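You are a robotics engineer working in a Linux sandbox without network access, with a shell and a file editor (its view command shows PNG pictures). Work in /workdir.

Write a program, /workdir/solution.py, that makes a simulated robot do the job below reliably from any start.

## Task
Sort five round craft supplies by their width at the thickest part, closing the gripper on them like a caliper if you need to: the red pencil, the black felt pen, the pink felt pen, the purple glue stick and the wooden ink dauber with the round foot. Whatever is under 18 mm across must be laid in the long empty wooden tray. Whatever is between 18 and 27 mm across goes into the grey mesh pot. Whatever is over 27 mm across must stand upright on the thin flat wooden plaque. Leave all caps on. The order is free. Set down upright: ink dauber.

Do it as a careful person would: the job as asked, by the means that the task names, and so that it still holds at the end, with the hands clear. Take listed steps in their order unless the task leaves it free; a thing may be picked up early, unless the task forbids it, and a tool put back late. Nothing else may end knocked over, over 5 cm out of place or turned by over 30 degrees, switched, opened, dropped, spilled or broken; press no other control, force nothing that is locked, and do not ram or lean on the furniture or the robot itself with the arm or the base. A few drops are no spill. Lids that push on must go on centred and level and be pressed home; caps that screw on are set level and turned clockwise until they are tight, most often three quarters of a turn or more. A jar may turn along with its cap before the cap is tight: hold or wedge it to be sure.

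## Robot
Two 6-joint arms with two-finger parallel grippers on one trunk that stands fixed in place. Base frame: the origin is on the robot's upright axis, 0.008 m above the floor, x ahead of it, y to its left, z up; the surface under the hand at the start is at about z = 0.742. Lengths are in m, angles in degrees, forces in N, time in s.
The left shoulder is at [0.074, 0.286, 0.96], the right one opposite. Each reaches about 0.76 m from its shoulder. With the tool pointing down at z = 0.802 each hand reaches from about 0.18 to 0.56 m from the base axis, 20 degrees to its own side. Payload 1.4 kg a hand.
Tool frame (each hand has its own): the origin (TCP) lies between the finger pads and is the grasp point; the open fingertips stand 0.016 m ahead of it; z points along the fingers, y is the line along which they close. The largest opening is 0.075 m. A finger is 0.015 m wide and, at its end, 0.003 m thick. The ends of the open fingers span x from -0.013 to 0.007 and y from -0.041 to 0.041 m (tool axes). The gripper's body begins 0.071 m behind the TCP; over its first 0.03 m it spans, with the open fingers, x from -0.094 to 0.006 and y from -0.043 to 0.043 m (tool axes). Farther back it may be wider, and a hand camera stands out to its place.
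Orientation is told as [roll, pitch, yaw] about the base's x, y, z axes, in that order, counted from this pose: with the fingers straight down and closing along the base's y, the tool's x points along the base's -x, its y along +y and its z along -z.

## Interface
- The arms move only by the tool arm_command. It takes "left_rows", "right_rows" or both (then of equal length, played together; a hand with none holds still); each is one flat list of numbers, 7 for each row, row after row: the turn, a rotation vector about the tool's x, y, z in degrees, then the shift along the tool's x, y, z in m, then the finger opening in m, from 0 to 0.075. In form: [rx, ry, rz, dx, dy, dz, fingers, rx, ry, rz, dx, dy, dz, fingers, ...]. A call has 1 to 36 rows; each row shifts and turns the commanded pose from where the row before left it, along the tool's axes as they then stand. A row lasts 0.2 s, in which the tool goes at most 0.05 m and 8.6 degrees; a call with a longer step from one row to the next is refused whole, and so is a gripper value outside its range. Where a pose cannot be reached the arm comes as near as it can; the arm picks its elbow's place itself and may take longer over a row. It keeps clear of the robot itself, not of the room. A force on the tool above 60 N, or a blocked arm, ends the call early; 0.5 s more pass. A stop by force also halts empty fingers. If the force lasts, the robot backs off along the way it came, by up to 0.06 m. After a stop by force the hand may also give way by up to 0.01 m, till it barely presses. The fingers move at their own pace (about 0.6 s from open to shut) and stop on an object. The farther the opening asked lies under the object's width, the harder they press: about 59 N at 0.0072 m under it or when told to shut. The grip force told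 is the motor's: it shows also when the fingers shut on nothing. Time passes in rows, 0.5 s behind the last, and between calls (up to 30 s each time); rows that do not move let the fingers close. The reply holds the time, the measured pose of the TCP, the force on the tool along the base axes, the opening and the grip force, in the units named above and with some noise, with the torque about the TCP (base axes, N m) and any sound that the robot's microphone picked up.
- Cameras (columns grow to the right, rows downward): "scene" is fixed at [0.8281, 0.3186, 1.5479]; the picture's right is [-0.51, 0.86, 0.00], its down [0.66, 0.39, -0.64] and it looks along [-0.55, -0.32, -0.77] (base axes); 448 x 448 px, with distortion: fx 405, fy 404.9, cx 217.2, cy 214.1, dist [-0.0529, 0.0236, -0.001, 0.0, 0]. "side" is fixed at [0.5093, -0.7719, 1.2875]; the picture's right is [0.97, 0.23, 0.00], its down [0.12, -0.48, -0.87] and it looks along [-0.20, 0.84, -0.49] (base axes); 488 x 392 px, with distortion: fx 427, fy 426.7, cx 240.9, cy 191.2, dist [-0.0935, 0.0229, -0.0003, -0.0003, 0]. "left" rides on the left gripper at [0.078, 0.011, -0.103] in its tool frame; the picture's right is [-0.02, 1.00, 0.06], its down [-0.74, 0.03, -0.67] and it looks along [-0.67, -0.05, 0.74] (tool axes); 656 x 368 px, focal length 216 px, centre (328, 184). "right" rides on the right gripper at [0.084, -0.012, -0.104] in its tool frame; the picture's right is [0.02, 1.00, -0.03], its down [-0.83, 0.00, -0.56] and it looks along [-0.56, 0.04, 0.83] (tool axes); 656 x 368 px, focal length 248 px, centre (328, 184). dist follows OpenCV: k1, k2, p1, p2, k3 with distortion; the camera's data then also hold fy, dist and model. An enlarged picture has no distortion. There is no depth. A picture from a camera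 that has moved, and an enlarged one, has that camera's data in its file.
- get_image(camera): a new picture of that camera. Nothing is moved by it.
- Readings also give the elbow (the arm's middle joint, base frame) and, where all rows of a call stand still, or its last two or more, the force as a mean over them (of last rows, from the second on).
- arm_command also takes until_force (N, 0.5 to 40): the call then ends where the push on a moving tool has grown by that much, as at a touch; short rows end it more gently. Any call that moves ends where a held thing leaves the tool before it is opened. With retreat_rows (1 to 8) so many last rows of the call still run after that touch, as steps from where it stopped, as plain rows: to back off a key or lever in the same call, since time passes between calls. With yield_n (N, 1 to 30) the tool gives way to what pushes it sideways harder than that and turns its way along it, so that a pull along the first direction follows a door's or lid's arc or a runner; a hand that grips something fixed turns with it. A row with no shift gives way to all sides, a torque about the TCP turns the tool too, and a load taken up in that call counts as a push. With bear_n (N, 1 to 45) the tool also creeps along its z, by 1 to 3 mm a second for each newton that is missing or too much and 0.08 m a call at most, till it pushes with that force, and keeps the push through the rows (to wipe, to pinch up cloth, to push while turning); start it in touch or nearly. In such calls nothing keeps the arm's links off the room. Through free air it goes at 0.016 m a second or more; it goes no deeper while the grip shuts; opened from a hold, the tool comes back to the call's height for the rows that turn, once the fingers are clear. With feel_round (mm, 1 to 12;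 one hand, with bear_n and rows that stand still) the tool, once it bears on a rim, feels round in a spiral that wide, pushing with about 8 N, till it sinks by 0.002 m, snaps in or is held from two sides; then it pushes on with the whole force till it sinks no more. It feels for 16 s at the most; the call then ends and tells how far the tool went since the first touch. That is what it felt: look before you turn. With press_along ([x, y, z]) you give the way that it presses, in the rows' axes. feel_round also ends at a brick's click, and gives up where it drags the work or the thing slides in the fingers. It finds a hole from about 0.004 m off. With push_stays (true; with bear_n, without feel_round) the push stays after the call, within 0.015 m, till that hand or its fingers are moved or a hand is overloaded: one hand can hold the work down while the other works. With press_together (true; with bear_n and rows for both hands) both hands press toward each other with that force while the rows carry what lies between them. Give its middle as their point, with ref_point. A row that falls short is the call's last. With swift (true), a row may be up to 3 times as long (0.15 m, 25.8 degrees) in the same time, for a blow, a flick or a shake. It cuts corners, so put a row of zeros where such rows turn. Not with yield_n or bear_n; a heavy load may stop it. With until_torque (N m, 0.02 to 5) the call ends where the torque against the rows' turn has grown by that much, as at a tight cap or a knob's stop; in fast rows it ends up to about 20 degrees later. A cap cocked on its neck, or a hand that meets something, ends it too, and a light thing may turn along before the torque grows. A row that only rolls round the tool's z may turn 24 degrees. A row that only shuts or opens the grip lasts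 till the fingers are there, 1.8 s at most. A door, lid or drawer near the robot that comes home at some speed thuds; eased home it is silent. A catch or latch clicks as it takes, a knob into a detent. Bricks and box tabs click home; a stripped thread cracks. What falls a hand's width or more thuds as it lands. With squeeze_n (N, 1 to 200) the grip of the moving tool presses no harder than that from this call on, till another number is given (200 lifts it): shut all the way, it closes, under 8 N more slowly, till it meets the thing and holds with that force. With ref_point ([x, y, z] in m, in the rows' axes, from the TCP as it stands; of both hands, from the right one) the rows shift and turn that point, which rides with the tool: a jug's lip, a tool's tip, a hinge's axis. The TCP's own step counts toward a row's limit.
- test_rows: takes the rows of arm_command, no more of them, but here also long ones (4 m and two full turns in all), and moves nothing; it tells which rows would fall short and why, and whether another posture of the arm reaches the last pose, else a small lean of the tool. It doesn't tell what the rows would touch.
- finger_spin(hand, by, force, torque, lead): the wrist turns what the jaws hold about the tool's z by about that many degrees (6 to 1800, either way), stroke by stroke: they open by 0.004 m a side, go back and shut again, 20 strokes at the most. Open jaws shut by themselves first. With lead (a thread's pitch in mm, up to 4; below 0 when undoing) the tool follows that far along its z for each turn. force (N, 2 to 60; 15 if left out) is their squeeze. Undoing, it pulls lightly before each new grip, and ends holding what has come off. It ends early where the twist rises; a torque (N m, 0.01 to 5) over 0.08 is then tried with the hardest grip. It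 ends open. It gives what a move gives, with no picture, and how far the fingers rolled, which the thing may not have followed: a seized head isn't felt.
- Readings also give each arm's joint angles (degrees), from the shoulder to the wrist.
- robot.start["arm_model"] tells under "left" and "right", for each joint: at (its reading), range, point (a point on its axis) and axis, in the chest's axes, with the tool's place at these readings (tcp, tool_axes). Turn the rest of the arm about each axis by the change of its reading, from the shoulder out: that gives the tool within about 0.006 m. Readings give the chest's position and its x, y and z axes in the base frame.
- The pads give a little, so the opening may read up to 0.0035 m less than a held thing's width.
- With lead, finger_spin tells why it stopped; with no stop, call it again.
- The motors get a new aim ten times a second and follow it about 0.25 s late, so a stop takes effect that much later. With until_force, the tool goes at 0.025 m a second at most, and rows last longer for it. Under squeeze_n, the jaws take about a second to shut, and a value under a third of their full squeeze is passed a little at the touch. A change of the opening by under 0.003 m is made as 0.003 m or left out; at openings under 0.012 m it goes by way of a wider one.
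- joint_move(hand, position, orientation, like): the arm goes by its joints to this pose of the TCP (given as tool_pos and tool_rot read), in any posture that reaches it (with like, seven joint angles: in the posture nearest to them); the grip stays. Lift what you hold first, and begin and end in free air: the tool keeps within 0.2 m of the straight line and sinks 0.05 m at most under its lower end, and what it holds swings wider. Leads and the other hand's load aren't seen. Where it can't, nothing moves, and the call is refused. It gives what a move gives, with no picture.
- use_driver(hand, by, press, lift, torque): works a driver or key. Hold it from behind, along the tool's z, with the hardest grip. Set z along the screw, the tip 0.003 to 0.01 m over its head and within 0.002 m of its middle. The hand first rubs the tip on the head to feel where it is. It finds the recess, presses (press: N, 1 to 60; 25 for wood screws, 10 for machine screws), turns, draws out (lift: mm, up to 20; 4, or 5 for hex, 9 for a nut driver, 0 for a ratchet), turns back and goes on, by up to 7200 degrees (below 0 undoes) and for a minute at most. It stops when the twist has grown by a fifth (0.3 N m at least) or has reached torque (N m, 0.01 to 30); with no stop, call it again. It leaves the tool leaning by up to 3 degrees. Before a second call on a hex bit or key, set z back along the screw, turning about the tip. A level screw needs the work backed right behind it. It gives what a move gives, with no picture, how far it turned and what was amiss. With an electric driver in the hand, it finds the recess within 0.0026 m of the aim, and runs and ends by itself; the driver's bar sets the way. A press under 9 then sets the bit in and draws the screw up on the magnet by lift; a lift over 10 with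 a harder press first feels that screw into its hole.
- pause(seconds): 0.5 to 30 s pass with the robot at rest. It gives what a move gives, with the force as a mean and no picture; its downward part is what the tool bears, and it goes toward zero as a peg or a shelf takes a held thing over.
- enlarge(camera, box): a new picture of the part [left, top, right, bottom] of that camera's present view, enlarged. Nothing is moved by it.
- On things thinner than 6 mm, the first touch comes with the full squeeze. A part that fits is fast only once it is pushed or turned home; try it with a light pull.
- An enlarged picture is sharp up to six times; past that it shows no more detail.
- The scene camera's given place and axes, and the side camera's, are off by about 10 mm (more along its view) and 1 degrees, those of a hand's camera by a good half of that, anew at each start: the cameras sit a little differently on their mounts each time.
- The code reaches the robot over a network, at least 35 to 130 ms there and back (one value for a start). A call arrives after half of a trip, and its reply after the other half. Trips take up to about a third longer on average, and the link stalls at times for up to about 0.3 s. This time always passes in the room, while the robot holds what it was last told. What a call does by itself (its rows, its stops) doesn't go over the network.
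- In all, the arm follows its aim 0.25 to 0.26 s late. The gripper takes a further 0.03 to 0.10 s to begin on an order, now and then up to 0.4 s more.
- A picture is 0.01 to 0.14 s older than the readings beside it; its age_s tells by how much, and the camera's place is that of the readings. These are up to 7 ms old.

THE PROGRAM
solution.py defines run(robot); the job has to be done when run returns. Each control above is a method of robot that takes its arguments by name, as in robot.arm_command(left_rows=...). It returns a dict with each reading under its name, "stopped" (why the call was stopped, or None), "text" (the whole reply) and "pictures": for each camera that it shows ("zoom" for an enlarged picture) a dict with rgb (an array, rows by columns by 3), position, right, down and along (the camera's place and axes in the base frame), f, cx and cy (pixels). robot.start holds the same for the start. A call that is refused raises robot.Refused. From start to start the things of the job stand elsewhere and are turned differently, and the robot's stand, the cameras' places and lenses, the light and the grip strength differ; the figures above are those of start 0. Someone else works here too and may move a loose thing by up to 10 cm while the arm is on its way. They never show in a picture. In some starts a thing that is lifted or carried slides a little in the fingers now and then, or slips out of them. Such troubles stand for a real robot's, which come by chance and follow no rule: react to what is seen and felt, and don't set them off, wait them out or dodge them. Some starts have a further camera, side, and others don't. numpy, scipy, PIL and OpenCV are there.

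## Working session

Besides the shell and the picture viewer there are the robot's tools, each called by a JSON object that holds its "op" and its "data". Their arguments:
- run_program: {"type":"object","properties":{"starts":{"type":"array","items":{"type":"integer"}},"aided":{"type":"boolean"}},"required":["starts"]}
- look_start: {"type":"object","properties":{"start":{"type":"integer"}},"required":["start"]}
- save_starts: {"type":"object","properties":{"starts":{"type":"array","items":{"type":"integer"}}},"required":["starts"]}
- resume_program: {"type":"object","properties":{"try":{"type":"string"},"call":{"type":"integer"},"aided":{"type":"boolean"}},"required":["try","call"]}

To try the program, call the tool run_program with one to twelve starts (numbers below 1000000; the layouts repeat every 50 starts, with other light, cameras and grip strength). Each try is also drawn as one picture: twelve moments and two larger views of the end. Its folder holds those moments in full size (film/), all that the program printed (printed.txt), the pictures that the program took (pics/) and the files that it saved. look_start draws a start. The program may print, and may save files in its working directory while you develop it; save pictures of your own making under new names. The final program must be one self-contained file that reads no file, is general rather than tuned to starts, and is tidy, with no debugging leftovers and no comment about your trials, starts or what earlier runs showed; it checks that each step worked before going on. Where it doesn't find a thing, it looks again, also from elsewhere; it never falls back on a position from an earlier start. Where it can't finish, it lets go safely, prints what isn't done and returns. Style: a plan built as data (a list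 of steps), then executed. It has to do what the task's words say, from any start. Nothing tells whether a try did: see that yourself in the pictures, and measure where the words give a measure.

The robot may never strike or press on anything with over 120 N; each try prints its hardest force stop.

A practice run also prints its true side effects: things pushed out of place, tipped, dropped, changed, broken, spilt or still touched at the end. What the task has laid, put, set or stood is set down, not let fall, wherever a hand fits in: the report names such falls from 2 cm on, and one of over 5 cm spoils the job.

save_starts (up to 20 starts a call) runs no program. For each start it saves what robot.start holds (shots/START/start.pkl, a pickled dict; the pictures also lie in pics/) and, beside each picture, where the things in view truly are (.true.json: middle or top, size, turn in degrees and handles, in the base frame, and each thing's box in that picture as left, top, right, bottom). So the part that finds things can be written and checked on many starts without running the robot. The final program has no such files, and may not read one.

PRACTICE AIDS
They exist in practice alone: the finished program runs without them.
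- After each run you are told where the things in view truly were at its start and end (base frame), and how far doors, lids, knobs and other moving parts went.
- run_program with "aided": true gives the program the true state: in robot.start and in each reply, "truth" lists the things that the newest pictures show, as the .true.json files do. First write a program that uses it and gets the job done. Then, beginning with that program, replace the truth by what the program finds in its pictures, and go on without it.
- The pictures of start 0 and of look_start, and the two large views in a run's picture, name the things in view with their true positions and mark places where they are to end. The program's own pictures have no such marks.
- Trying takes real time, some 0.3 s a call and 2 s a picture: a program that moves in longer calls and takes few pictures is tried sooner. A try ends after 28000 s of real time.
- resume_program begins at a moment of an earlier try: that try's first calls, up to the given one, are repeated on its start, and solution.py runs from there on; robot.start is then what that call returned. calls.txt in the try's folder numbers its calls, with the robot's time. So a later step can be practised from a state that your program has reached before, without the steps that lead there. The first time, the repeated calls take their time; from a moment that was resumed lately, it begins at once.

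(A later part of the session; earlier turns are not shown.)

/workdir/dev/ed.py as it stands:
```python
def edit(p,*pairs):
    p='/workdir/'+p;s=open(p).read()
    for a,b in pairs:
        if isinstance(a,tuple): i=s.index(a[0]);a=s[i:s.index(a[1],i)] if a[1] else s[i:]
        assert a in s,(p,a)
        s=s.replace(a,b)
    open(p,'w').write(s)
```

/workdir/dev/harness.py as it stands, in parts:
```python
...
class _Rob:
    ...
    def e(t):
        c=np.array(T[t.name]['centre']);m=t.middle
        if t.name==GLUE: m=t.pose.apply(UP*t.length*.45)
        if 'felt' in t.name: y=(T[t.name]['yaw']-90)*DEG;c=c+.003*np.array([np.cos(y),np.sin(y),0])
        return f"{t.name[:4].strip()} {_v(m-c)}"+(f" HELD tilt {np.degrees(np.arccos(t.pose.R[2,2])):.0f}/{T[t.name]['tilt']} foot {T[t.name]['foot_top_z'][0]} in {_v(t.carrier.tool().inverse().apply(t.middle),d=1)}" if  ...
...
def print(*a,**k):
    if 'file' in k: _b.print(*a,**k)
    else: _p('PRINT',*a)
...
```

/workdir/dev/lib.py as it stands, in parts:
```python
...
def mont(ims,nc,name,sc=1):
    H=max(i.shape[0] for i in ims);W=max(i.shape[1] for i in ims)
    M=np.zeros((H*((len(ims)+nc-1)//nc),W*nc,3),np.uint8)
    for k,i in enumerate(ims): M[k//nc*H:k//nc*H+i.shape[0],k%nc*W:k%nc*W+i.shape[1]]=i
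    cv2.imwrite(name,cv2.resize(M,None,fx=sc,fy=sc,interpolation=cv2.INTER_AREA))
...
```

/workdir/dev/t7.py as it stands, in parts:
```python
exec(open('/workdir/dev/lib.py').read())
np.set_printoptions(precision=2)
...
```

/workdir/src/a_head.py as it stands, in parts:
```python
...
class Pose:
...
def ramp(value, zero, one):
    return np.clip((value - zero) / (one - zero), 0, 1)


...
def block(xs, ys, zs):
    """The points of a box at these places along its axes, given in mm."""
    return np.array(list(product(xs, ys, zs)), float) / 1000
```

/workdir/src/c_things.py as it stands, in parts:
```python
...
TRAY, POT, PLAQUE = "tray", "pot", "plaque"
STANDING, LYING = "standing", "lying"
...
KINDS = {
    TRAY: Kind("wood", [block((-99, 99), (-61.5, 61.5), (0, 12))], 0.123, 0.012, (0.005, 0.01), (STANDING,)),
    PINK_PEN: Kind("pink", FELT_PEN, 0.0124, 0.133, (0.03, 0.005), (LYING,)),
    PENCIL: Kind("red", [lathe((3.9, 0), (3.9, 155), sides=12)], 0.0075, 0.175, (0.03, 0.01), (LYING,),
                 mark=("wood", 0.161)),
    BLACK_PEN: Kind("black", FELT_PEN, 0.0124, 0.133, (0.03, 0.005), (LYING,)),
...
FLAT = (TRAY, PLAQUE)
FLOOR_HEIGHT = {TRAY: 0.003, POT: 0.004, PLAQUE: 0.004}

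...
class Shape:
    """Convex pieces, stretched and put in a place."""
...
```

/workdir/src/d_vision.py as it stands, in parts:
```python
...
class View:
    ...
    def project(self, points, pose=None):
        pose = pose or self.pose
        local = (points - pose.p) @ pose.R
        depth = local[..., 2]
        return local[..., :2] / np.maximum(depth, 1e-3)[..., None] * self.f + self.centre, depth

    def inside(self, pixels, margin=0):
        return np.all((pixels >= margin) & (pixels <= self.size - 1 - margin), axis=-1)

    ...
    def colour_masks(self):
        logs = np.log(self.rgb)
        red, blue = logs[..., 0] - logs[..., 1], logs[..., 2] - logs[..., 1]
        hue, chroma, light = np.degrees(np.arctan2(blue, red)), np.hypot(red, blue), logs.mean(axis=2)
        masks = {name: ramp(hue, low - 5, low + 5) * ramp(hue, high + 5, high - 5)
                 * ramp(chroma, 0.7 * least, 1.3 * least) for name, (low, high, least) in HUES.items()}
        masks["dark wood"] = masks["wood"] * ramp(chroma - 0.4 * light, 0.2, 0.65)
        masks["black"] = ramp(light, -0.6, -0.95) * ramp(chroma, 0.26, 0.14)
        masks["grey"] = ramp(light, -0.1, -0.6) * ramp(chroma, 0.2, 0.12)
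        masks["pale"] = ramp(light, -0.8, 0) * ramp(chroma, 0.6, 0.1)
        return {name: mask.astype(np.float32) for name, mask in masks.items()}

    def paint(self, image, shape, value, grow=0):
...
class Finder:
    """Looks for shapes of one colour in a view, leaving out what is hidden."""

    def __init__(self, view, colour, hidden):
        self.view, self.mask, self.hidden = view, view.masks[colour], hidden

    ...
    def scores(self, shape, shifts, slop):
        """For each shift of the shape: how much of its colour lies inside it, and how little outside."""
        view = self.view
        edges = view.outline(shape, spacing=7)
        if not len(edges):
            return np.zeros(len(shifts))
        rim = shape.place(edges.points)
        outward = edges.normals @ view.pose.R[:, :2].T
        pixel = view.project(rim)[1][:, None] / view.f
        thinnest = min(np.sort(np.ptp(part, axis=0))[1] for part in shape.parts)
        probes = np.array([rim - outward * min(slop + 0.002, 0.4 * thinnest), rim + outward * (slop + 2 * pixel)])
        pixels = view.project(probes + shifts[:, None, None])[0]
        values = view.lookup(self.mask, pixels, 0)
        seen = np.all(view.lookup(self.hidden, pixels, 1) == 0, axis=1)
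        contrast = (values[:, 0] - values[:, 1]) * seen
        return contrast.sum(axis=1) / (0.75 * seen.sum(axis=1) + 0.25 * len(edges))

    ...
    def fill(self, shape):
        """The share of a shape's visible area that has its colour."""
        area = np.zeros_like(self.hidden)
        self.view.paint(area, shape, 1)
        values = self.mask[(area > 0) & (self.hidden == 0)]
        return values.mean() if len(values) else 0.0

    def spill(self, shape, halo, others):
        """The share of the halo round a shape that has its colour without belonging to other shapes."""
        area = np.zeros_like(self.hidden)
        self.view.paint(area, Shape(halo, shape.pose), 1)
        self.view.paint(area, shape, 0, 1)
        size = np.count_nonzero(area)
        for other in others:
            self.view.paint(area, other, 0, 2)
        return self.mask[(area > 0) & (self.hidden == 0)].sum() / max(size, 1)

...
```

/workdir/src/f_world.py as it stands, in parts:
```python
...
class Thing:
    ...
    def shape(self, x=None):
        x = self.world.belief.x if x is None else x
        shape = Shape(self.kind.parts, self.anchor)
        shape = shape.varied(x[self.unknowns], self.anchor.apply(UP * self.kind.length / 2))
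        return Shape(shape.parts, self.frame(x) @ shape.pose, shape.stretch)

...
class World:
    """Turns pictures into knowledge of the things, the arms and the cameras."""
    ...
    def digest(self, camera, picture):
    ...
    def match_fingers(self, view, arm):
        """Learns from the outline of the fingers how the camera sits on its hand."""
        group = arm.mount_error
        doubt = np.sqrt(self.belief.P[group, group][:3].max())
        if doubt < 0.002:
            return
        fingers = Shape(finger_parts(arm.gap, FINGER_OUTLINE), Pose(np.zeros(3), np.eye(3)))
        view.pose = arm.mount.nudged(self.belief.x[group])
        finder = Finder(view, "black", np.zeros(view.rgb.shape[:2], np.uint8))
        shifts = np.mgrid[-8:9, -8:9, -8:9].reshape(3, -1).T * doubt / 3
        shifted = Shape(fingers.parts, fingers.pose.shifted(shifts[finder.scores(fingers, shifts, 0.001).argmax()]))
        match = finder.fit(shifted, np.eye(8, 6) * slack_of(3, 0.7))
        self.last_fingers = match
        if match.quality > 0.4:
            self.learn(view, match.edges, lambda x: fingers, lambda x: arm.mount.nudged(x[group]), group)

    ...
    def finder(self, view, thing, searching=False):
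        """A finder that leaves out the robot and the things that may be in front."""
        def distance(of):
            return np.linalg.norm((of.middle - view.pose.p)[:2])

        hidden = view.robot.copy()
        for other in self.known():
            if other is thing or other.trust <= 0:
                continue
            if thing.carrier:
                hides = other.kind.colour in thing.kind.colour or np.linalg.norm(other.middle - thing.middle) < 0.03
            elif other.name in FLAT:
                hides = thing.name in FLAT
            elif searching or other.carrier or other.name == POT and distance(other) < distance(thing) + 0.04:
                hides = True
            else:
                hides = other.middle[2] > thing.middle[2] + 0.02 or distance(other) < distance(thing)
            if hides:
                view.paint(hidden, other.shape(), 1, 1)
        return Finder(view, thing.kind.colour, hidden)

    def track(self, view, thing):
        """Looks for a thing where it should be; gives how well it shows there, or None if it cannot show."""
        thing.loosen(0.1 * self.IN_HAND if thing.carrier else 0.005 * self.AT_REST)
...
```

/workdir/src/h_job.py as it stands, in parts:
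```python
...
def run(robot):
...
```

```bash
cd /workdir/runs && sed -n 45,61p 010_start5/out.txt | grep -v "err t" | cut -c1-260; sed -n 80,96p 010_start6/out.txt | grep -v "err t"| cut -c1-260; sed -n 54,100p 010_start1/out.txt | cut -c1-260 | sed 's/err table.*| glue/glue/'; sed -n 186,197p 010_start4/out.txt | cut -c1-220
```

```text
  [10] right 0.1s glue:93/75 plaq:78/81 pot:87/100
  -> True -1.3,-0.7,0.7,0.1,0.0,0.1
    #27 54s r n3 p 469.1,-223.8,803.5 r -1,-4,12 F 0,-0,1 g 39.0/0 
    #28 56s r n9 p 467.0,-225.6,876.3 r -1,-4,12 F 1,-0,-2 g 39.0/0 
STEP check ink dauber cpu 11
  [11] right 1.2s glue:96/73 plaq:75/89 pot:92/100 ink:68/100 ?ink[69,37]
STEP pick pink felt pen cpu 12
  approach left 230,-48,756 yaw -184 tilt -10 open 32 dip 20 cost 1.9
    #30 62s r n20 p 252.9,-461.8,972.1 r 0,6,-18 F 3,-1,1 g 39.0/0 
    #31 70s l n36 p 225.6,-56.6,941.6 r 2,11,178 F 1,0,4 g 30.4/0 
    #32 72s l n5 p 224.9,-57.4,856.1 r 2,11,178 F -0,-1,2 g 30.4/0 
  [12] left 1.4s tray:100/61 pink:100/100 red:100/59 blac:85/78 ?ink[23,15]
    #34 75s l n9 p 224.0,-55.3,839.3 r 2,11,178 F -0,-1,1 g 30.4/0  left hand out of reach, approached as far as the arm can: row 3 (row 3: the arm would meet the robot's body; short by 0.01 m and 0.0 degrees)
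TROUBLE pick pink felt pen the left arm stopped: out of reach
  [18] right 0.1s tray:89/47 red:98/41 pot:83/84
  -> True -0.2,0.3,-0.8,-0.0,0.2,-0.3
    #44 82s r n3 p 393.6,-9.8,829.1 r 1,-18,-1 F 0,0,1 g 31.8/0 
    #45 85s r n9 p 393.4,-11.7,899.6 r 0,-17,-1 F -1,0,-3 g 31.8/0 
STEP check glue stick cpu 13
  [19] right 0.1s tray:81/48 ink:100/30 pot:91/100 ?glue[] inpot 13.0,95.7
STEP pick pink felt pen cpu 13
  approach left 255,-8,762 yaw -177 tilt -10 open 32 dip 20 cost 2.0
    #47 92s r n29 p 256.4,-479.8,965.9 r 1,1,-20 F 4,-2,1 g 31.8/0 
    #48 100s l n36 p 248.6,-4.1,909.7 r 1,7,-176 F -0,0,2 g 33.4/0 
    #49 101s l n4 p 247.6,-3.1,856.6 r 1,7,-176 F 1,-0,2 g 33.4/0 
  [20] left 0.2s tray:100/44 pink:100/100 red:100/66 blac:78/85 ?glue[] inpot 0.0,0.6
    #51 103s l n10 p 248.9,-2.9,826.4 r 1,7,-176 F -1,0,1 g 33.4/0  left hand out of reach, approached as far as the arm can: row 4 (row 4: the arm would meet the robot's body; short by 0.004 m and 0.0 degrees)
TROUBLE pick pink felt pen the left arm stopped: out of reach
STEP check ink dauber cpu 14
  [12] right 1.1s plaq:89/89 pot:98/100 ink:46/100! ?ink[34,32]
       glue -2,2,-3 | plaq -0,3,-4 | ink -0,3,-5 | pot -0,4,-4
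TROUBLE check ink dauber it is not seen in its place
PRINT check ink dauber failed: it is not seen in its place
STEP let_go cpu 16
STEP pick glue stick cpu 16
  approach right 451,-252,828 yaw 7 tilt 30 open 46 dip 20 cost 1.1
    #33 82s r n13 p 452.4,-250.8,937.1 r 4,-33,6 F 4,1,1 g 45.6/0 
  [13] right 1.2s glue:92/69 plaq:88/88 pot:97/100 ink:85/100 ?ink[84,41]
       glue -2,2,-3 | plaq -0,3,-3 | ink -0,3,-4 | pot -1,4,-3
    #35 86s r n10 p 452.5,-251.8,870.4 r 4,-34,5 F 0,0,2 g 45.6/0 
  [14] right 0.1s glue:97/100 plaq:93/87 pot:97/100 ink:86/100
       glue -2,2,-2 | plaq -0,3,-3 | ink -0,3,-4 | pot -1,4,-3
    #37 88s r n6 p 449.7,-251.2,839.6 r 4,-33,6 F -0,-0,2 g 45.6/0 
  [15] right 0.1s glue:84/100 plaq:86/84 pot:90/100 ink:83/88
       glue -2,2,-3 | plaq -0,3,-3 | ink -0,3,-4 | pot -1,4,-3
    #39 89s r n3 p 451.9,-251.2,839.3 r 4,-34,6 F -4,-0,1 g 45.6/0 
  -> True -0.9,-0.3,0.2,-0.1,0.1,-0.2
    #40 91s r n3 p 451.9,-251.1,839.3 r 4,-34,6 F -4,-0,1 g 26.2/24 
STEP measure glue stick cpu 18
PRINT glue stick: 25.9 mm across, belongs to the pot
STEP lift glue stick cpu 18
    #41 93s r n6 p 446.6,-251.9,861.7 r 4,-33,6 F -1,0,-3 g 26.2/24 
  [16] right 0.1s glue:89/81 plaq:87/86 ink:86/100 pot:98/100
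       glue -0,4,-7 HELD tilt 3/1 foot 0.765 in 19.6,-0.1,41.7 | plaq -0,3,-1 | ink -1,3,-2 | pot -1,4,-1
STEP place glue stick cpu 18
  approach right 509,-5,838 yaw 33 tilt 26 open 34 dip 97 cost 0.4
    #43 96s r n21 p 443.0,-253.8,970.1 r 4,-32,6 F -1,1,1 g 0.0/0 stopped in row 5 (right hand): the held thing left the tool; the commanded pose is now the measured one stopped in row 5 (right hand): the held thing left the tool; the commanded pose is now the
TROUBLE place glue stick the right arm stopped: stopped in row 5 (right hand): the held thing left the tool; the commanded pose is now the measured one
PRINT place glue stick failed: the right arm stopped: stopped in row 5 (right hand): the held thing left the tool; the commanded pose is now the measured one
STEP let_go cpu 18
    #44 97s r n3 p 442.9,-253.6,970.1 r 4,-32,6 F -1,-0,-1 g 30.0/0 
    #45 100s r n9 p 441.4,-254.8,1051.0 r 4,-32,6 F -5,0,-3 g 30.0/0 
STEP pick black felt pen cpu 18
  approach left 266,269,759 yaw -1 tilt -10 open 32 dip 20 cost 1.3
    #46 104s r n18 p 256.4,-496.0,970.6 r 2,-4,-21 F 2,-2,1 g 30.0/0 
    #47 108s l n20 p 271.2,265.3,856.7 r -2,11,1 F -0,1,2 g 33.5/0 
  [17] left 0.3s tray:92/72 pink:89/100 red:99/100 blac:99/100 plaq:98/80 ink:80/100 pot:98/97 glue:0/62! ?glue[83,15]*
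       glue -2,5,0 | plaq -0,3,-0 | ink -1,3,-1 | pot -1,3,0
    #49 112s l n10 p 261.4,262.2,786.9 r -2,12,1 F -0,1,2 g 33.5/0 
  [18] left 0.2s tray:86/62 pink:99/59 red:100/71 blac:97/100 plaq:100/82 ink:90/28 pot:100/39 glue:100/78
       glue -2,5,0 | ink -1,3,-1 | pot -1,3,0
    #51 114s l n5 p 261.3,262.9,760.6 r -2,11,1 F 1,1,6 g 33.2/0 
  [19] left 0.2s tray:97/62 pink:94/32 red:97/53 blac:64/100 plaq:97/48 pot:98/26 glue:86/30
       glue -2,5,0 | ink -1,3,-1 | pot -1,3,0
    #53 115s l n3 p 261.4,263.0,760.6 r -2,11,1 F -1,1,6 g 33.2/0 
  [39] right 0.1s glue:84/68 plaq:97/62 pot:96/100
       err table 0.7391 pink -1,4,-1 | red -1,5,-1 | blac -2,5,0 | glue -1,1,-1 HELD tilt 0/1 foot 0.762 in 8.2,0.3,34.6 | plaq -1,1,-1 | ink -0,1,-2 | pot 0,3,-1
STEP place glue stick cpu 21
  approach right 547,-126,820 yaw 20 tilt 19 open 31 dip 104 cost 4.4
    #101 198s r n20 p 546.5,-123.0,961.0 r 1,-24,19 F -8,-3,-3 g 23.6/22 
  [40] right 0.1s GATE glue:94/76 pot:93/54 pink:100/32
       err table 0.7394 tray -0,4,-1 | pink -0,4,-1 | red -0,5,-1 | blac -1,5,0 | glue 0,4,-5 HELD tilt 15/2 foot 0.882 in 11.1,0.3,40.1 | plaq -1,1,-1 | ink -0,1,-2 | pot 0,3,-1
    #103 199s r n3 p 547.5,-123.0,960.2 r 1,-24,19 F -2,-1,-0 g 23.6/22 
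  -> False -10.8,-2.8,131.7,4.9,-13.9,-0.1
  approach right 547,-125,828 yaw 20 tilt 20 open 31 dip 104 cost 9.1
    #104 202s r n9 p 547.0,-124.1,955.4 r 2,-23,19 F 6,2,1 g 23.6/22 
  [41] right 0.1s pink:100/36 glue:88/78 pot:95/56
```

```bash
cd /workdir && cat > dev/c.py <<'E'
# crops: start:idx,idx [b=l,t,r,b] [xS] [cN]
import sys,cv2,numpy as np,glob
ims=[];sc=2;nc=4;b=(230,60,430,300)
for a in sys.argv[1:]:
    if a[0]=='x': sc=float(a[1:]);continue
    if a[0]=='c': nc=int(a[1:]);continue
    if a[0]=='b': b=eval(a[2:]);continue
    s,ks=a.split(':');d=sorted(glob.glob(f'/workdir/runs/*_start{s}'))[-1] if '_' not in s else '/workdir/runs/'+s
    ims+=[cv2.imread(f'{d}/v{int(k):03d}.png')[b[1]:b[3],b[0]:b[2]] for k in ks.split(',')]
H=max(i.shape[0] for i in ims);W=max(i.shape[1] for i in ims)
M=np.zeros((H*((len(ims)+nc-1)//nc),W*min(nc,len(ims)),3),np.uint8)
for k,i in enumerate(ims): M[k//nc*H:k//nc*H+i.shape[0],k%nc*W:k%nc*W+i.shape[1]]=i
cv2.imwrite('/workdir/dev/a.png',cv2.resize(M,None,fx=sc,fy=sc,interpolation=cv2.INTER_NEAREST))
E
python dev/c.py b=250,110,410,300 x2 c3 4:38,39,40 1:11,12 5:11
```

```text
(no output)
```

View /workdir/dev/a.png

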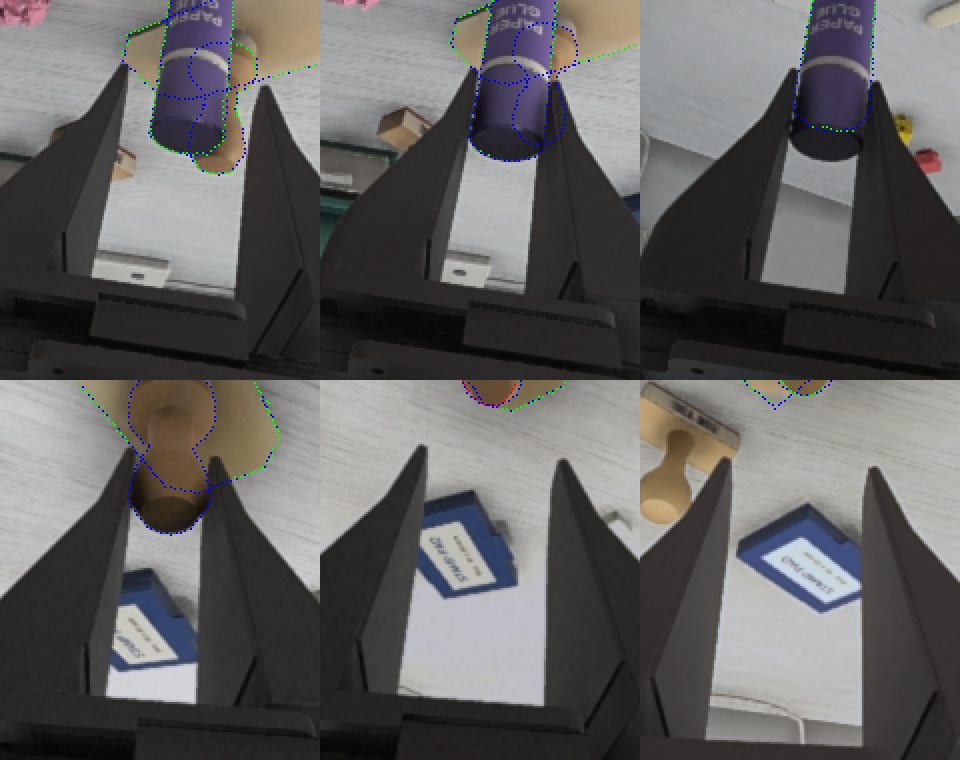

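```bash
cd /workdir && cat >> dev/lib.py <<'E'
class Fake:
    Refused=KeyError
    def __init__(s,st): s.start=st
def load(run):
    d=sorted(glob.glob(f'/workdir/runs/*_start{run}'))[-1] if '_' not in str(run) else '/workdir/runs/'+run.split('/')[-1]
    return pickle.load(open(d+'/log.pkl','rb'))
def restore(st,sn):
    w=World(Fake(st));w.belief.x,w.belief.P=sn['x'].copy(),sn['P'].copy()
    def un(v): return (Pose(v[1],v[2]) if v[0]=='P' else w.arms[v[1]]) if isinstance(v,tuple) else v
    for grp,objs in (('things',w.things),('arms',w.arms)):
        for n,d in sn[grp].items():
            for k,v in d.items(): setattr(objs[n],k,un(v))
    return w
def pic(e): return {**e[1],'rgb':cv2.imdecode(e[1]['rgb'],1)}
def after(st,log,k):
    "world after picture k, and its view"
    w=restore(st,log[k][2]);return w,w.digest(log[k][0],pic(log[k]))
def crop(v,t,ims,r=None,size=200):
    c,d=v.project(t.middle);r=r or int(max(t.length*.75*v.f/d,20))
    return [cv2.resize(cv2.getRectSubPix(np.ascontiguousarray(i),(2*r,2*r),tuple(map(float,c.round()+.5))),(size,size),interpolation=cv2.INTER_CUBIC) for i in ims]
def g3(m): return np.repeat((np.clip(m,0,1)*255).astype('u1')[...,None],3,2)
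def rgb8(v): return np.clip(v.rgb*190,0,255).astype('u1')[:,:,::-1]
E
grep -h -o "ink:[0-9]*/[0-9]*" runs/010_*/out.txt | cut -d: -f2 | cut -d/ -f1 | sort -n | awk '{printf "%s ",$1}' | cut -c1-300; echo; for t in blac pink red glue pot tray plaq; do echo -n "$t: "; grep -h -o "$t:[0-9]*/[0-9]*" runs/010_*/out.txt | cut -d: -f2 | sort -n | head -14 | tr '\n' ' '; echo; done; grep -E "(ink|blac):[0-6]?[0-9]/" runs/010_*/out.txt | sed -E 's/runs.010_start([0-9]+).out.txt: *\[([0-9]+)\] ([a-z]+).*((ink|blac):[0-6]?[0-9]\/[0-9]+).*/\1:\2 \3 \4/' | tr '\n' ';'
```

```text
46 52 53 55 58 59 61 63 63 64 64 66 66 68 68 68 68 70 71 71 73 73 74 74 74 74 75 76 77 78 78 78 78 78 79 79 79 79 79 79 79 79 79 80 80 80 80 80 80 80 80 80 81 81 81 81 81 81 82 82 82 82 82 82 82 82 82 82 82 82 83 83 83 83 83 83 84 84 84 84 84 85 85 85 85 85 85 85 86 86 86 86 86 86 86 86 87 87 87 87 

blac: 21/84 30/35 31/57 32/61 32/62 38/69 48/76 49/29 50/54 50/65 51/100 51/100 51/50 52/100 
pink: 53/44 55/100 59/100 61/100 63/100 63/83 66/100 66/97 68/83 68/99 70/100 73/100 73/48 74/100 
red: 10/54 32/47 35/94 36/47 36/47 42/55 48/100 59/100 59/94 59/95 60/97 61/94 61/96 63/51 
glue: 0/62 74/100 76/71 81/72 82/50 83/68 84/100 84/68 85/100 85/100 86/100 86/100 86/30 87/100 
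pot: 58/36 61/100 61/100 61/35 62/100 62/100 62/100 71/28 71/40 73/26 73/40 73/43 74/42 74/50 
tray: 74/82 78/78 79/64 80/78 81/48 82/57 82/78 83/80 85/46 85/76 86/100 86/62 86/77 88/100 
plaq: 58/26 66/43 67/53 71/28 71/57 72/38 72/51 72/54 72/85 73/43 73/52 74/44 74/52 75/89 
1:12 right ink:46/100;1:19 left blac:64/100;1:27 left blac:62/100;1:36 left blac:69/27;1:42 side ink:55/100;1:43 left ink:68/83;1:45 left ink:68/99;1:46 right blac:56/84;1:47 right blac:30/35;1:49 right ink:53/44;1:54 scene ink:66/100;1:55 side ink:59/100;1:56 left ink:63/83;1:58 left ink:66/97;2:2 left ink:64/100;2:11 right ink:58/100;2:14 left blac:69/100;2:29 right blac:52/73;2:30 right blac:50/65;2:31 right blac:58/74;2:37 left blac:56/100;2:38 left blac:52/94;2:39 left blac:56/100;2:44 scene ink:61/100;2:45 side blac:38/69;2:46 left blac:21/84;3:20 left ink:52/60;3:21 left ink:64/38;3:42 left blac:69/100;3:45 side blac:51/100;4:13 left ink:68/80;4:26 right blac:64/73;4:29 left blac:61/100;4:30 left blac:51/100;4:31 left blac:57/90;4:45 scene blac:66/100;5:11 right ink:68/100;5:15 left blac:69/100;5:21 right blac:49/29;5:27 right blac:64/80;5:29 right blac:48/76;5:30 right blac:32/61;5:31 right blac:31/57;5:32 right blac:32/62;5:37 scene blac:64/100;5:38 side blac:50/54;5:40 right blac:52/100;5:42 scene blac:63/100;5:43 side blac:52/50;5:45 right blac:54/100;5:47 scene blac:65/100;5:48 side blac:52/50;5:50 right blac:53/100;5:52 scene blac:63/100;5:53 side blac:52/50;5:55 right blac:54/100;5:57 scene blac:65/100;5:58 side blac:51/50;5:60 right blac:56/100;6:23 left blac:59/100;6:38 side blac:55/46;6:40 right blac:63/100;6:41 left blac:58/60;6:43 side blac:60/46;6:46 left blac:59/57;6:48 side blac:58/46;6:51 left blac:60/57;6:53 side blac:57/46;6:56 left blac:56/59;6:58 side blac:60/46;
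```

```bash
cd /workdir && grep -E "red:[0-4]?[0-9]/" runs/010_*/out.txt | cut -c1-60 | head -5; cat > dev/m.py <<'E'
# masks: thing start:idx,idx ...
exec(open('/workdir/dev/lib.py').read())
ims=[]
for a in sys.argv[1:]:
    if ':' not in a: name=next(n for n in KINDS if n.startswith(a));continue
    s,ks=a.split(':');st,log=load(s)
    for k in ks.split(','):
        w,v=after(st,log,int(k));t=w.things[name];w.last_match=None;q=w.track(v,t);f=w.finder(v,t);m=g3(f.mask);m[f.hidden>0,0]=160
        if w.last_match:
            for u in w.last_match.edges.pixels[v.inside(w.last_match.edges.pixels)].round().astype(int): m[u[1],u[0]]=(0,0,255)
        ims+=crop(v,t,[rgb8(v),m],size=180);cv2.putText(ims[-1],f'{s}:{k} {w.last_match.quality if w.last_match else -1:.2f}',(2,12),0,.45,(0,255,0),1)
mont(ims,6,'/workdir/dev/a.png')
E
python dev/m.py ink 1:12,42,49 2:11,2 3:20 blac 1:19,47 2:29,37,46 5:30
```

```text
runs/010_start1/out.txt:  [44] right 0.4s tray:96/100 pink:7
runs/010_start1/out.txt:  [46] right 0.3s tray:97/66 pink:90
runs/010_start5/out.txt:  [30] right 0.5s tray:99/51 red:10/
runs/010_start5/out.txt:  [32] right 0.6s tray:96/51 GATE gl
runs/010_start6/out.txt:  [38] side 0.3s red:36/47! pot:88/1
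```

View /workdir/dev/a.png

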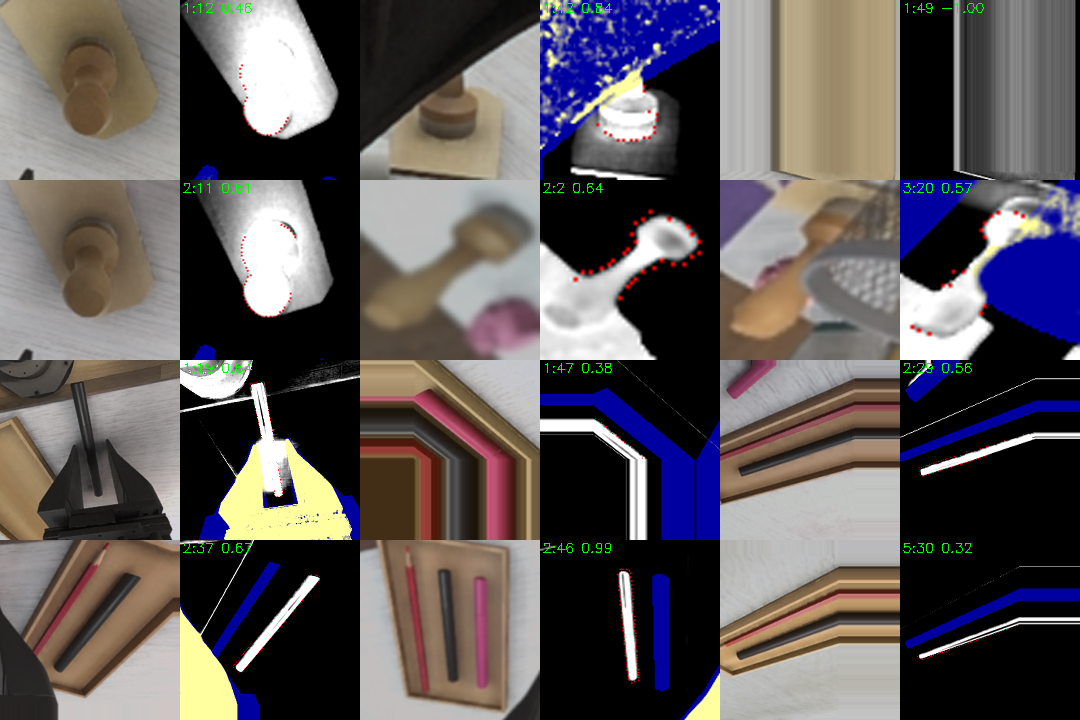

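```bash
cd /workdir && cat > dev/q.py <<'E'
# tracking quality over logged pictures: runs...
exec(open('/workdir/dev/lib.py').read())
from multiprocessing import Pool
World.search=lambda *a:None
_t=World.track;_l=World.learn
def one(run):
    st,log=load(run);out=[]
    for k,e in enumerate(log):
        if k<2: continue
        def learn(w,*a):
            r=_l(w,*a);w.gated|=not r;return r
        def track(w,v,t):
            w.last_match=None;w.gated=False;T=e[3].get(t.name);ok=not T or np.linalg.norm((t.middle-T['centre'])[:2])<.015;q=_t(w,v,t)
            if w.last_match and ok and v.noise<1: out.append((t.name+(' held' if t.carrier else ''),w.last_match.quality,w.last_match.shown,run.split('start')[1]+f':{k}',w.gated))
            return q
        World.track=track;World.learn=learn;after(st,log,k)
    return out
R=sum(Pool(2).map(one,sys.argv[1:]),[])
for n in sorted({r[0] for r in R}):
    r=sorted([x for x in R if x[0]==n],key=lambda x:x[1]);q=np.array([x[1] for x in r])
    print(f'{n:20s} n{len(q):4d} mean {q.mean()*100:.0f} <50:{(q<.5).sum()} <70:{(q<.7).sum()} |',*[f'{x[3]}={x[1]*100:.0f}/{x[2]*100:.0f}' for x in r[:5] if x[1]<.7],'| gate',*[x[3] for x in r if x[4]][:8])
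E
export OMP_NUM_THREADS=1; time python dev/q.py runs/010_start*
cat > /tmp/e.py <<'E'
exec(open('/workdir/dev/ed.py').read())
edit('src/d_vision.py',
('masks["wood"] * ramp(chroma - 0.4 * light, 0.2, 0.65)','masks["wood"] * 3 * ramp(red + 0.3 * chroma - 0.15 * light, 0.15, 0.9)'),
('ramp(light, -0.6, -0.95) * ramp(chroma, 0.26, 0.14)','ramp(light + 0.8 * chroma, -0.5, -0.9)'),
('contrast = (values[:, 0] - values[:, 1]) * seen','contrast = np.clip(values[:, 0] - values[:, 1], -1, 1) * seen'),
('return values.mean() if len(values) else 0.0','return np.minimum(values, 1).mean() if len(values) else 0.0'),
('return self.mask[(area > 0) & (self.hidden == 0)].sum()','return np.minimum(self.mask[(area > 0) & (self.hidden == 0)], 1).sum()'))
edit('src/c_things.py',
('FLOOR_HEIGHT =','TRAY_WALLS = [block(xs, ys, (0, 12)) for side in (-1, 1)\n              for xs, ys in (((-99, 99), (58.5 * side, 61.5 * side)), ((96 * side, 99 * side), (-61.5, 61.5)))]\nFLOOR_HEIGHT ='))
edit('src/f_world.py',
("""                view.paint(hidden, other.shape(), 1, 1)
        return Finder(view, thing.kind.colour, hidden)""","""                view.paint(hidden, other.shape(), 1, 1)
            elif other.name == TRAY and not thing.carrier and STANDING not in thing.kind.postures:
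                view.paint(hidden, Shape(TRAY_WALLS, other.pose), 1)
        mask = view.masks[thing.kind.colour]
        return Finder(view, np.maximum(mask, view.masks["black"]) if thing.carrier else mask, hidden)"""),
('Finder(view, "black",','Finder(view, view.masks["black"],'))
edit('src/d_vision.py',("""    def __init__(self, view, colour, hidden):
        self.view, self.mask, self.hidden = view, view.masks[colour], hidden""","""    def __init__(self, view, mask, hidden):
        self.view, self.mask, self.hidden = view, mask, hidden"""))
E
python /tmp/e.py;  python dev/q.py runs/010_start*
```

```text
multiprocessing.pool.RemoteTraceback: 
"""
Traceback (most recent call last):
  File "/workdir/dev/q.py", line 16, in one
    World.track=track;World.learn=learn;after(st,log,k)
                                        ~~~~~^^^^^^^^^^
  File "<string>", line 49, in after
  File "/workdir/src/f_world.py", line 112, in digest
    self.match_fingers(view, arm)
    ~~~~~~~~~~~~~~~~~~^^^^^^^^^^^
  File "/workdir/src/f_world.py", line 159, in match_fingers
    self.learn(view, match.edges, lambda x: fingers, lambda x: arm.mount.nudged(x[group]), group)
    ~~~~~~~~~~^^^^^^^^^^^^^^^^^^^^^^^^^^^^^^^^^^^^^^^^^^^^^^^^^^^^^^^^^^^^^^^^^^^^^^^^^^^^^^^^^^^
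  File "/workdir/dev/q.py", line 11, in learn
    r=_l(w,*a);w.gated|=not r;return r
               ^^^^^^^
AttributeError: 'World' object has no attribute 'gated'
"""

The above exception was the direct cause of the following exception:

Traceback (most recent call last):
  File "/workdir/dev/q.py", line 18, in <module>
    R=sum(Pool(2).map(one,sys.argv[1:]),[])
          ~~~~~~~~~~~^^^^^^^^^^^^^^^^^^
AttributeError: 'World' object has no attribute 'gated'

real	0m1.099s
user	0m1.038s
sys	0m0.244s
multiprocessing.pool.RemoteTraceback: 
"""
Traceback (most recent call last):
  File "/workdir/dev/q.py", line 16, in one
    World.track=track;World.learn=learn;after(st,log,k)
                                        ~~~~~^^^^^^^^^^
  File "<string>", line 49, in after
  File "/workdir/src/f_world.py", line 112, in digest
    self.match_fingers(view, arm)
    ~~~~~~~~~~~~~~~~~~^^^^^^^^^^^
  File "/workdir/src/f_world.py", line 159, in match_fingers
    self.learn(view, match.edges, lambda x: fingers, lambda x: arm.mount.nudged(x[group]), group)
    ~~~~~~~~~~^^^^^^^^^^^^^^^^^^^^^^^^^^^^^^^^^^^^^^^^^^^^^^^^^^^^^^^^^^^^^^^^^^^^^^^^^^^^^^^^^^^
  File "/workdir/dev/q.py", line 11, in learn
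    r=_l(w,*a);w.gated|=not r;return r
               ^^^^^^^
AttributeError: 'World' object has no attribute 'gated'
"""

The above exception was the direct cause of the following exception:

Traceback (most recent call last):
  File "/workdir/dev/q.py", line 18, in <module>
    R=sum(Pool(2).map(one,sys.argv[1:]),[])
          ~~~~~~~~~~~^^^^^^^^^^^^^^^^^^
AttributeError: 'World' object has no attribute 'gated'
```

```bash
cd /workdir && sed -i 's/^World.search=lambda \*a:None/World.search=lambda *a:None;World.gated=False/' dev/q.py; export OMP_NUM_THREADS=1; time python dev/q.py runs/010_start* 2>&1 | tail -15
```

```text
black felt pen       n 181 mean 90 <50:4 <70:18 | 1:42=0/10 1:55=0/10 3:45=25/77 1:29=42/100 1:31=53/79 | gate 4:27 6:35 3:42 4:31
black felt pen held  n  14 mean 98 <50:0 <70:0 | | gate
glue stick           n 108 mean 94 <50:0 <70:0 | | gate
glue stick held      n  20 mean 95 <50:0 <70:0 | | gate 5:34 5:33 4:42 4:41
ink dauber           n 159 mean 94 <50:1 <70:2 | 4:46=0/22 2:2=64/100 | gate
ink dauber held      n  16 mean 99 <50:0 <70:0 | | gate
pink felt pen        n 182 mean 91 <50:0 <70:11 | 1:49=53/44 1:43=57/85 1:55=59/84 1:42=59/61 1:56=59/83 | gate
pink felt pen held   n  14 mean 95 <50:0 <70:0 | | gate
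plaque               n 214 mean 90 <50:0 <70:4 | 3:42=58/26 3:43=64/28 5:21=66/43 5:17=69/53 | gate
pot                  n 205 mean 90 <50:0 <70:7 | 1:49=60/36 5:57=61/100 5:47=61/100 5:33=61/35 5:52=61/100 | gate 6:8
red pencil           n 191 mean 95 <50:2 <70:8 | 5:30=10/54 5:32=42/55 2:45=62/33 5:31=63/51 6:50=64/94 | gate
red pencil held      n  24 mean 97 <50:0 <70:0 | | gate 4:26
tray                 n 228 mean 96 <50:0 <70:0 | | gate
real	0m25.463s
user	0m46.115s
sys	0m0.521s
```

```bash
cd /workdir && python dev/m.py blac 3:45,42 1:29 4:27 pink 1:43,55 glue 5:32,33 red 4:25,26 pot 5:57 6:8 2>&1 | tail -3; grep -A1 -E "\[(24|25|26|27)\]" runs/010_start4/out.txt | grep -o "red [^|]*HELD[^|]*"; grep -o "glue [^|]*HELD[^|]*" runs/010_start5/out.txt
```

```text
red -1,5,-3 HELD tilt 90/1 foot 0.789 in 1.5,0.2,14.4 
red -1,4,-2 HELD tilt 90/0 foot 0.765 in 1.1,0.2,14.4 
red -1,4,-3 HELD tilt 90/1 foot 0.744 in 0.9,0.3,14.4 
glue 5,-3,-5 HELD tilt 9/1 foot 0.764 in 17.5,0.1,36.7 
glue 2,-3,-1 HELD tilt 10/0 foot 0.871 in 17.3,0.1,36.9 
glue 3,-3,-3 HELD tilt 8/3 foot 0.853 in 17.2,0.1,37.1 
glue 5,-2,-7 HELD tilt 8/3 foot 0.752 in 17.2,0.1,37.1 
```

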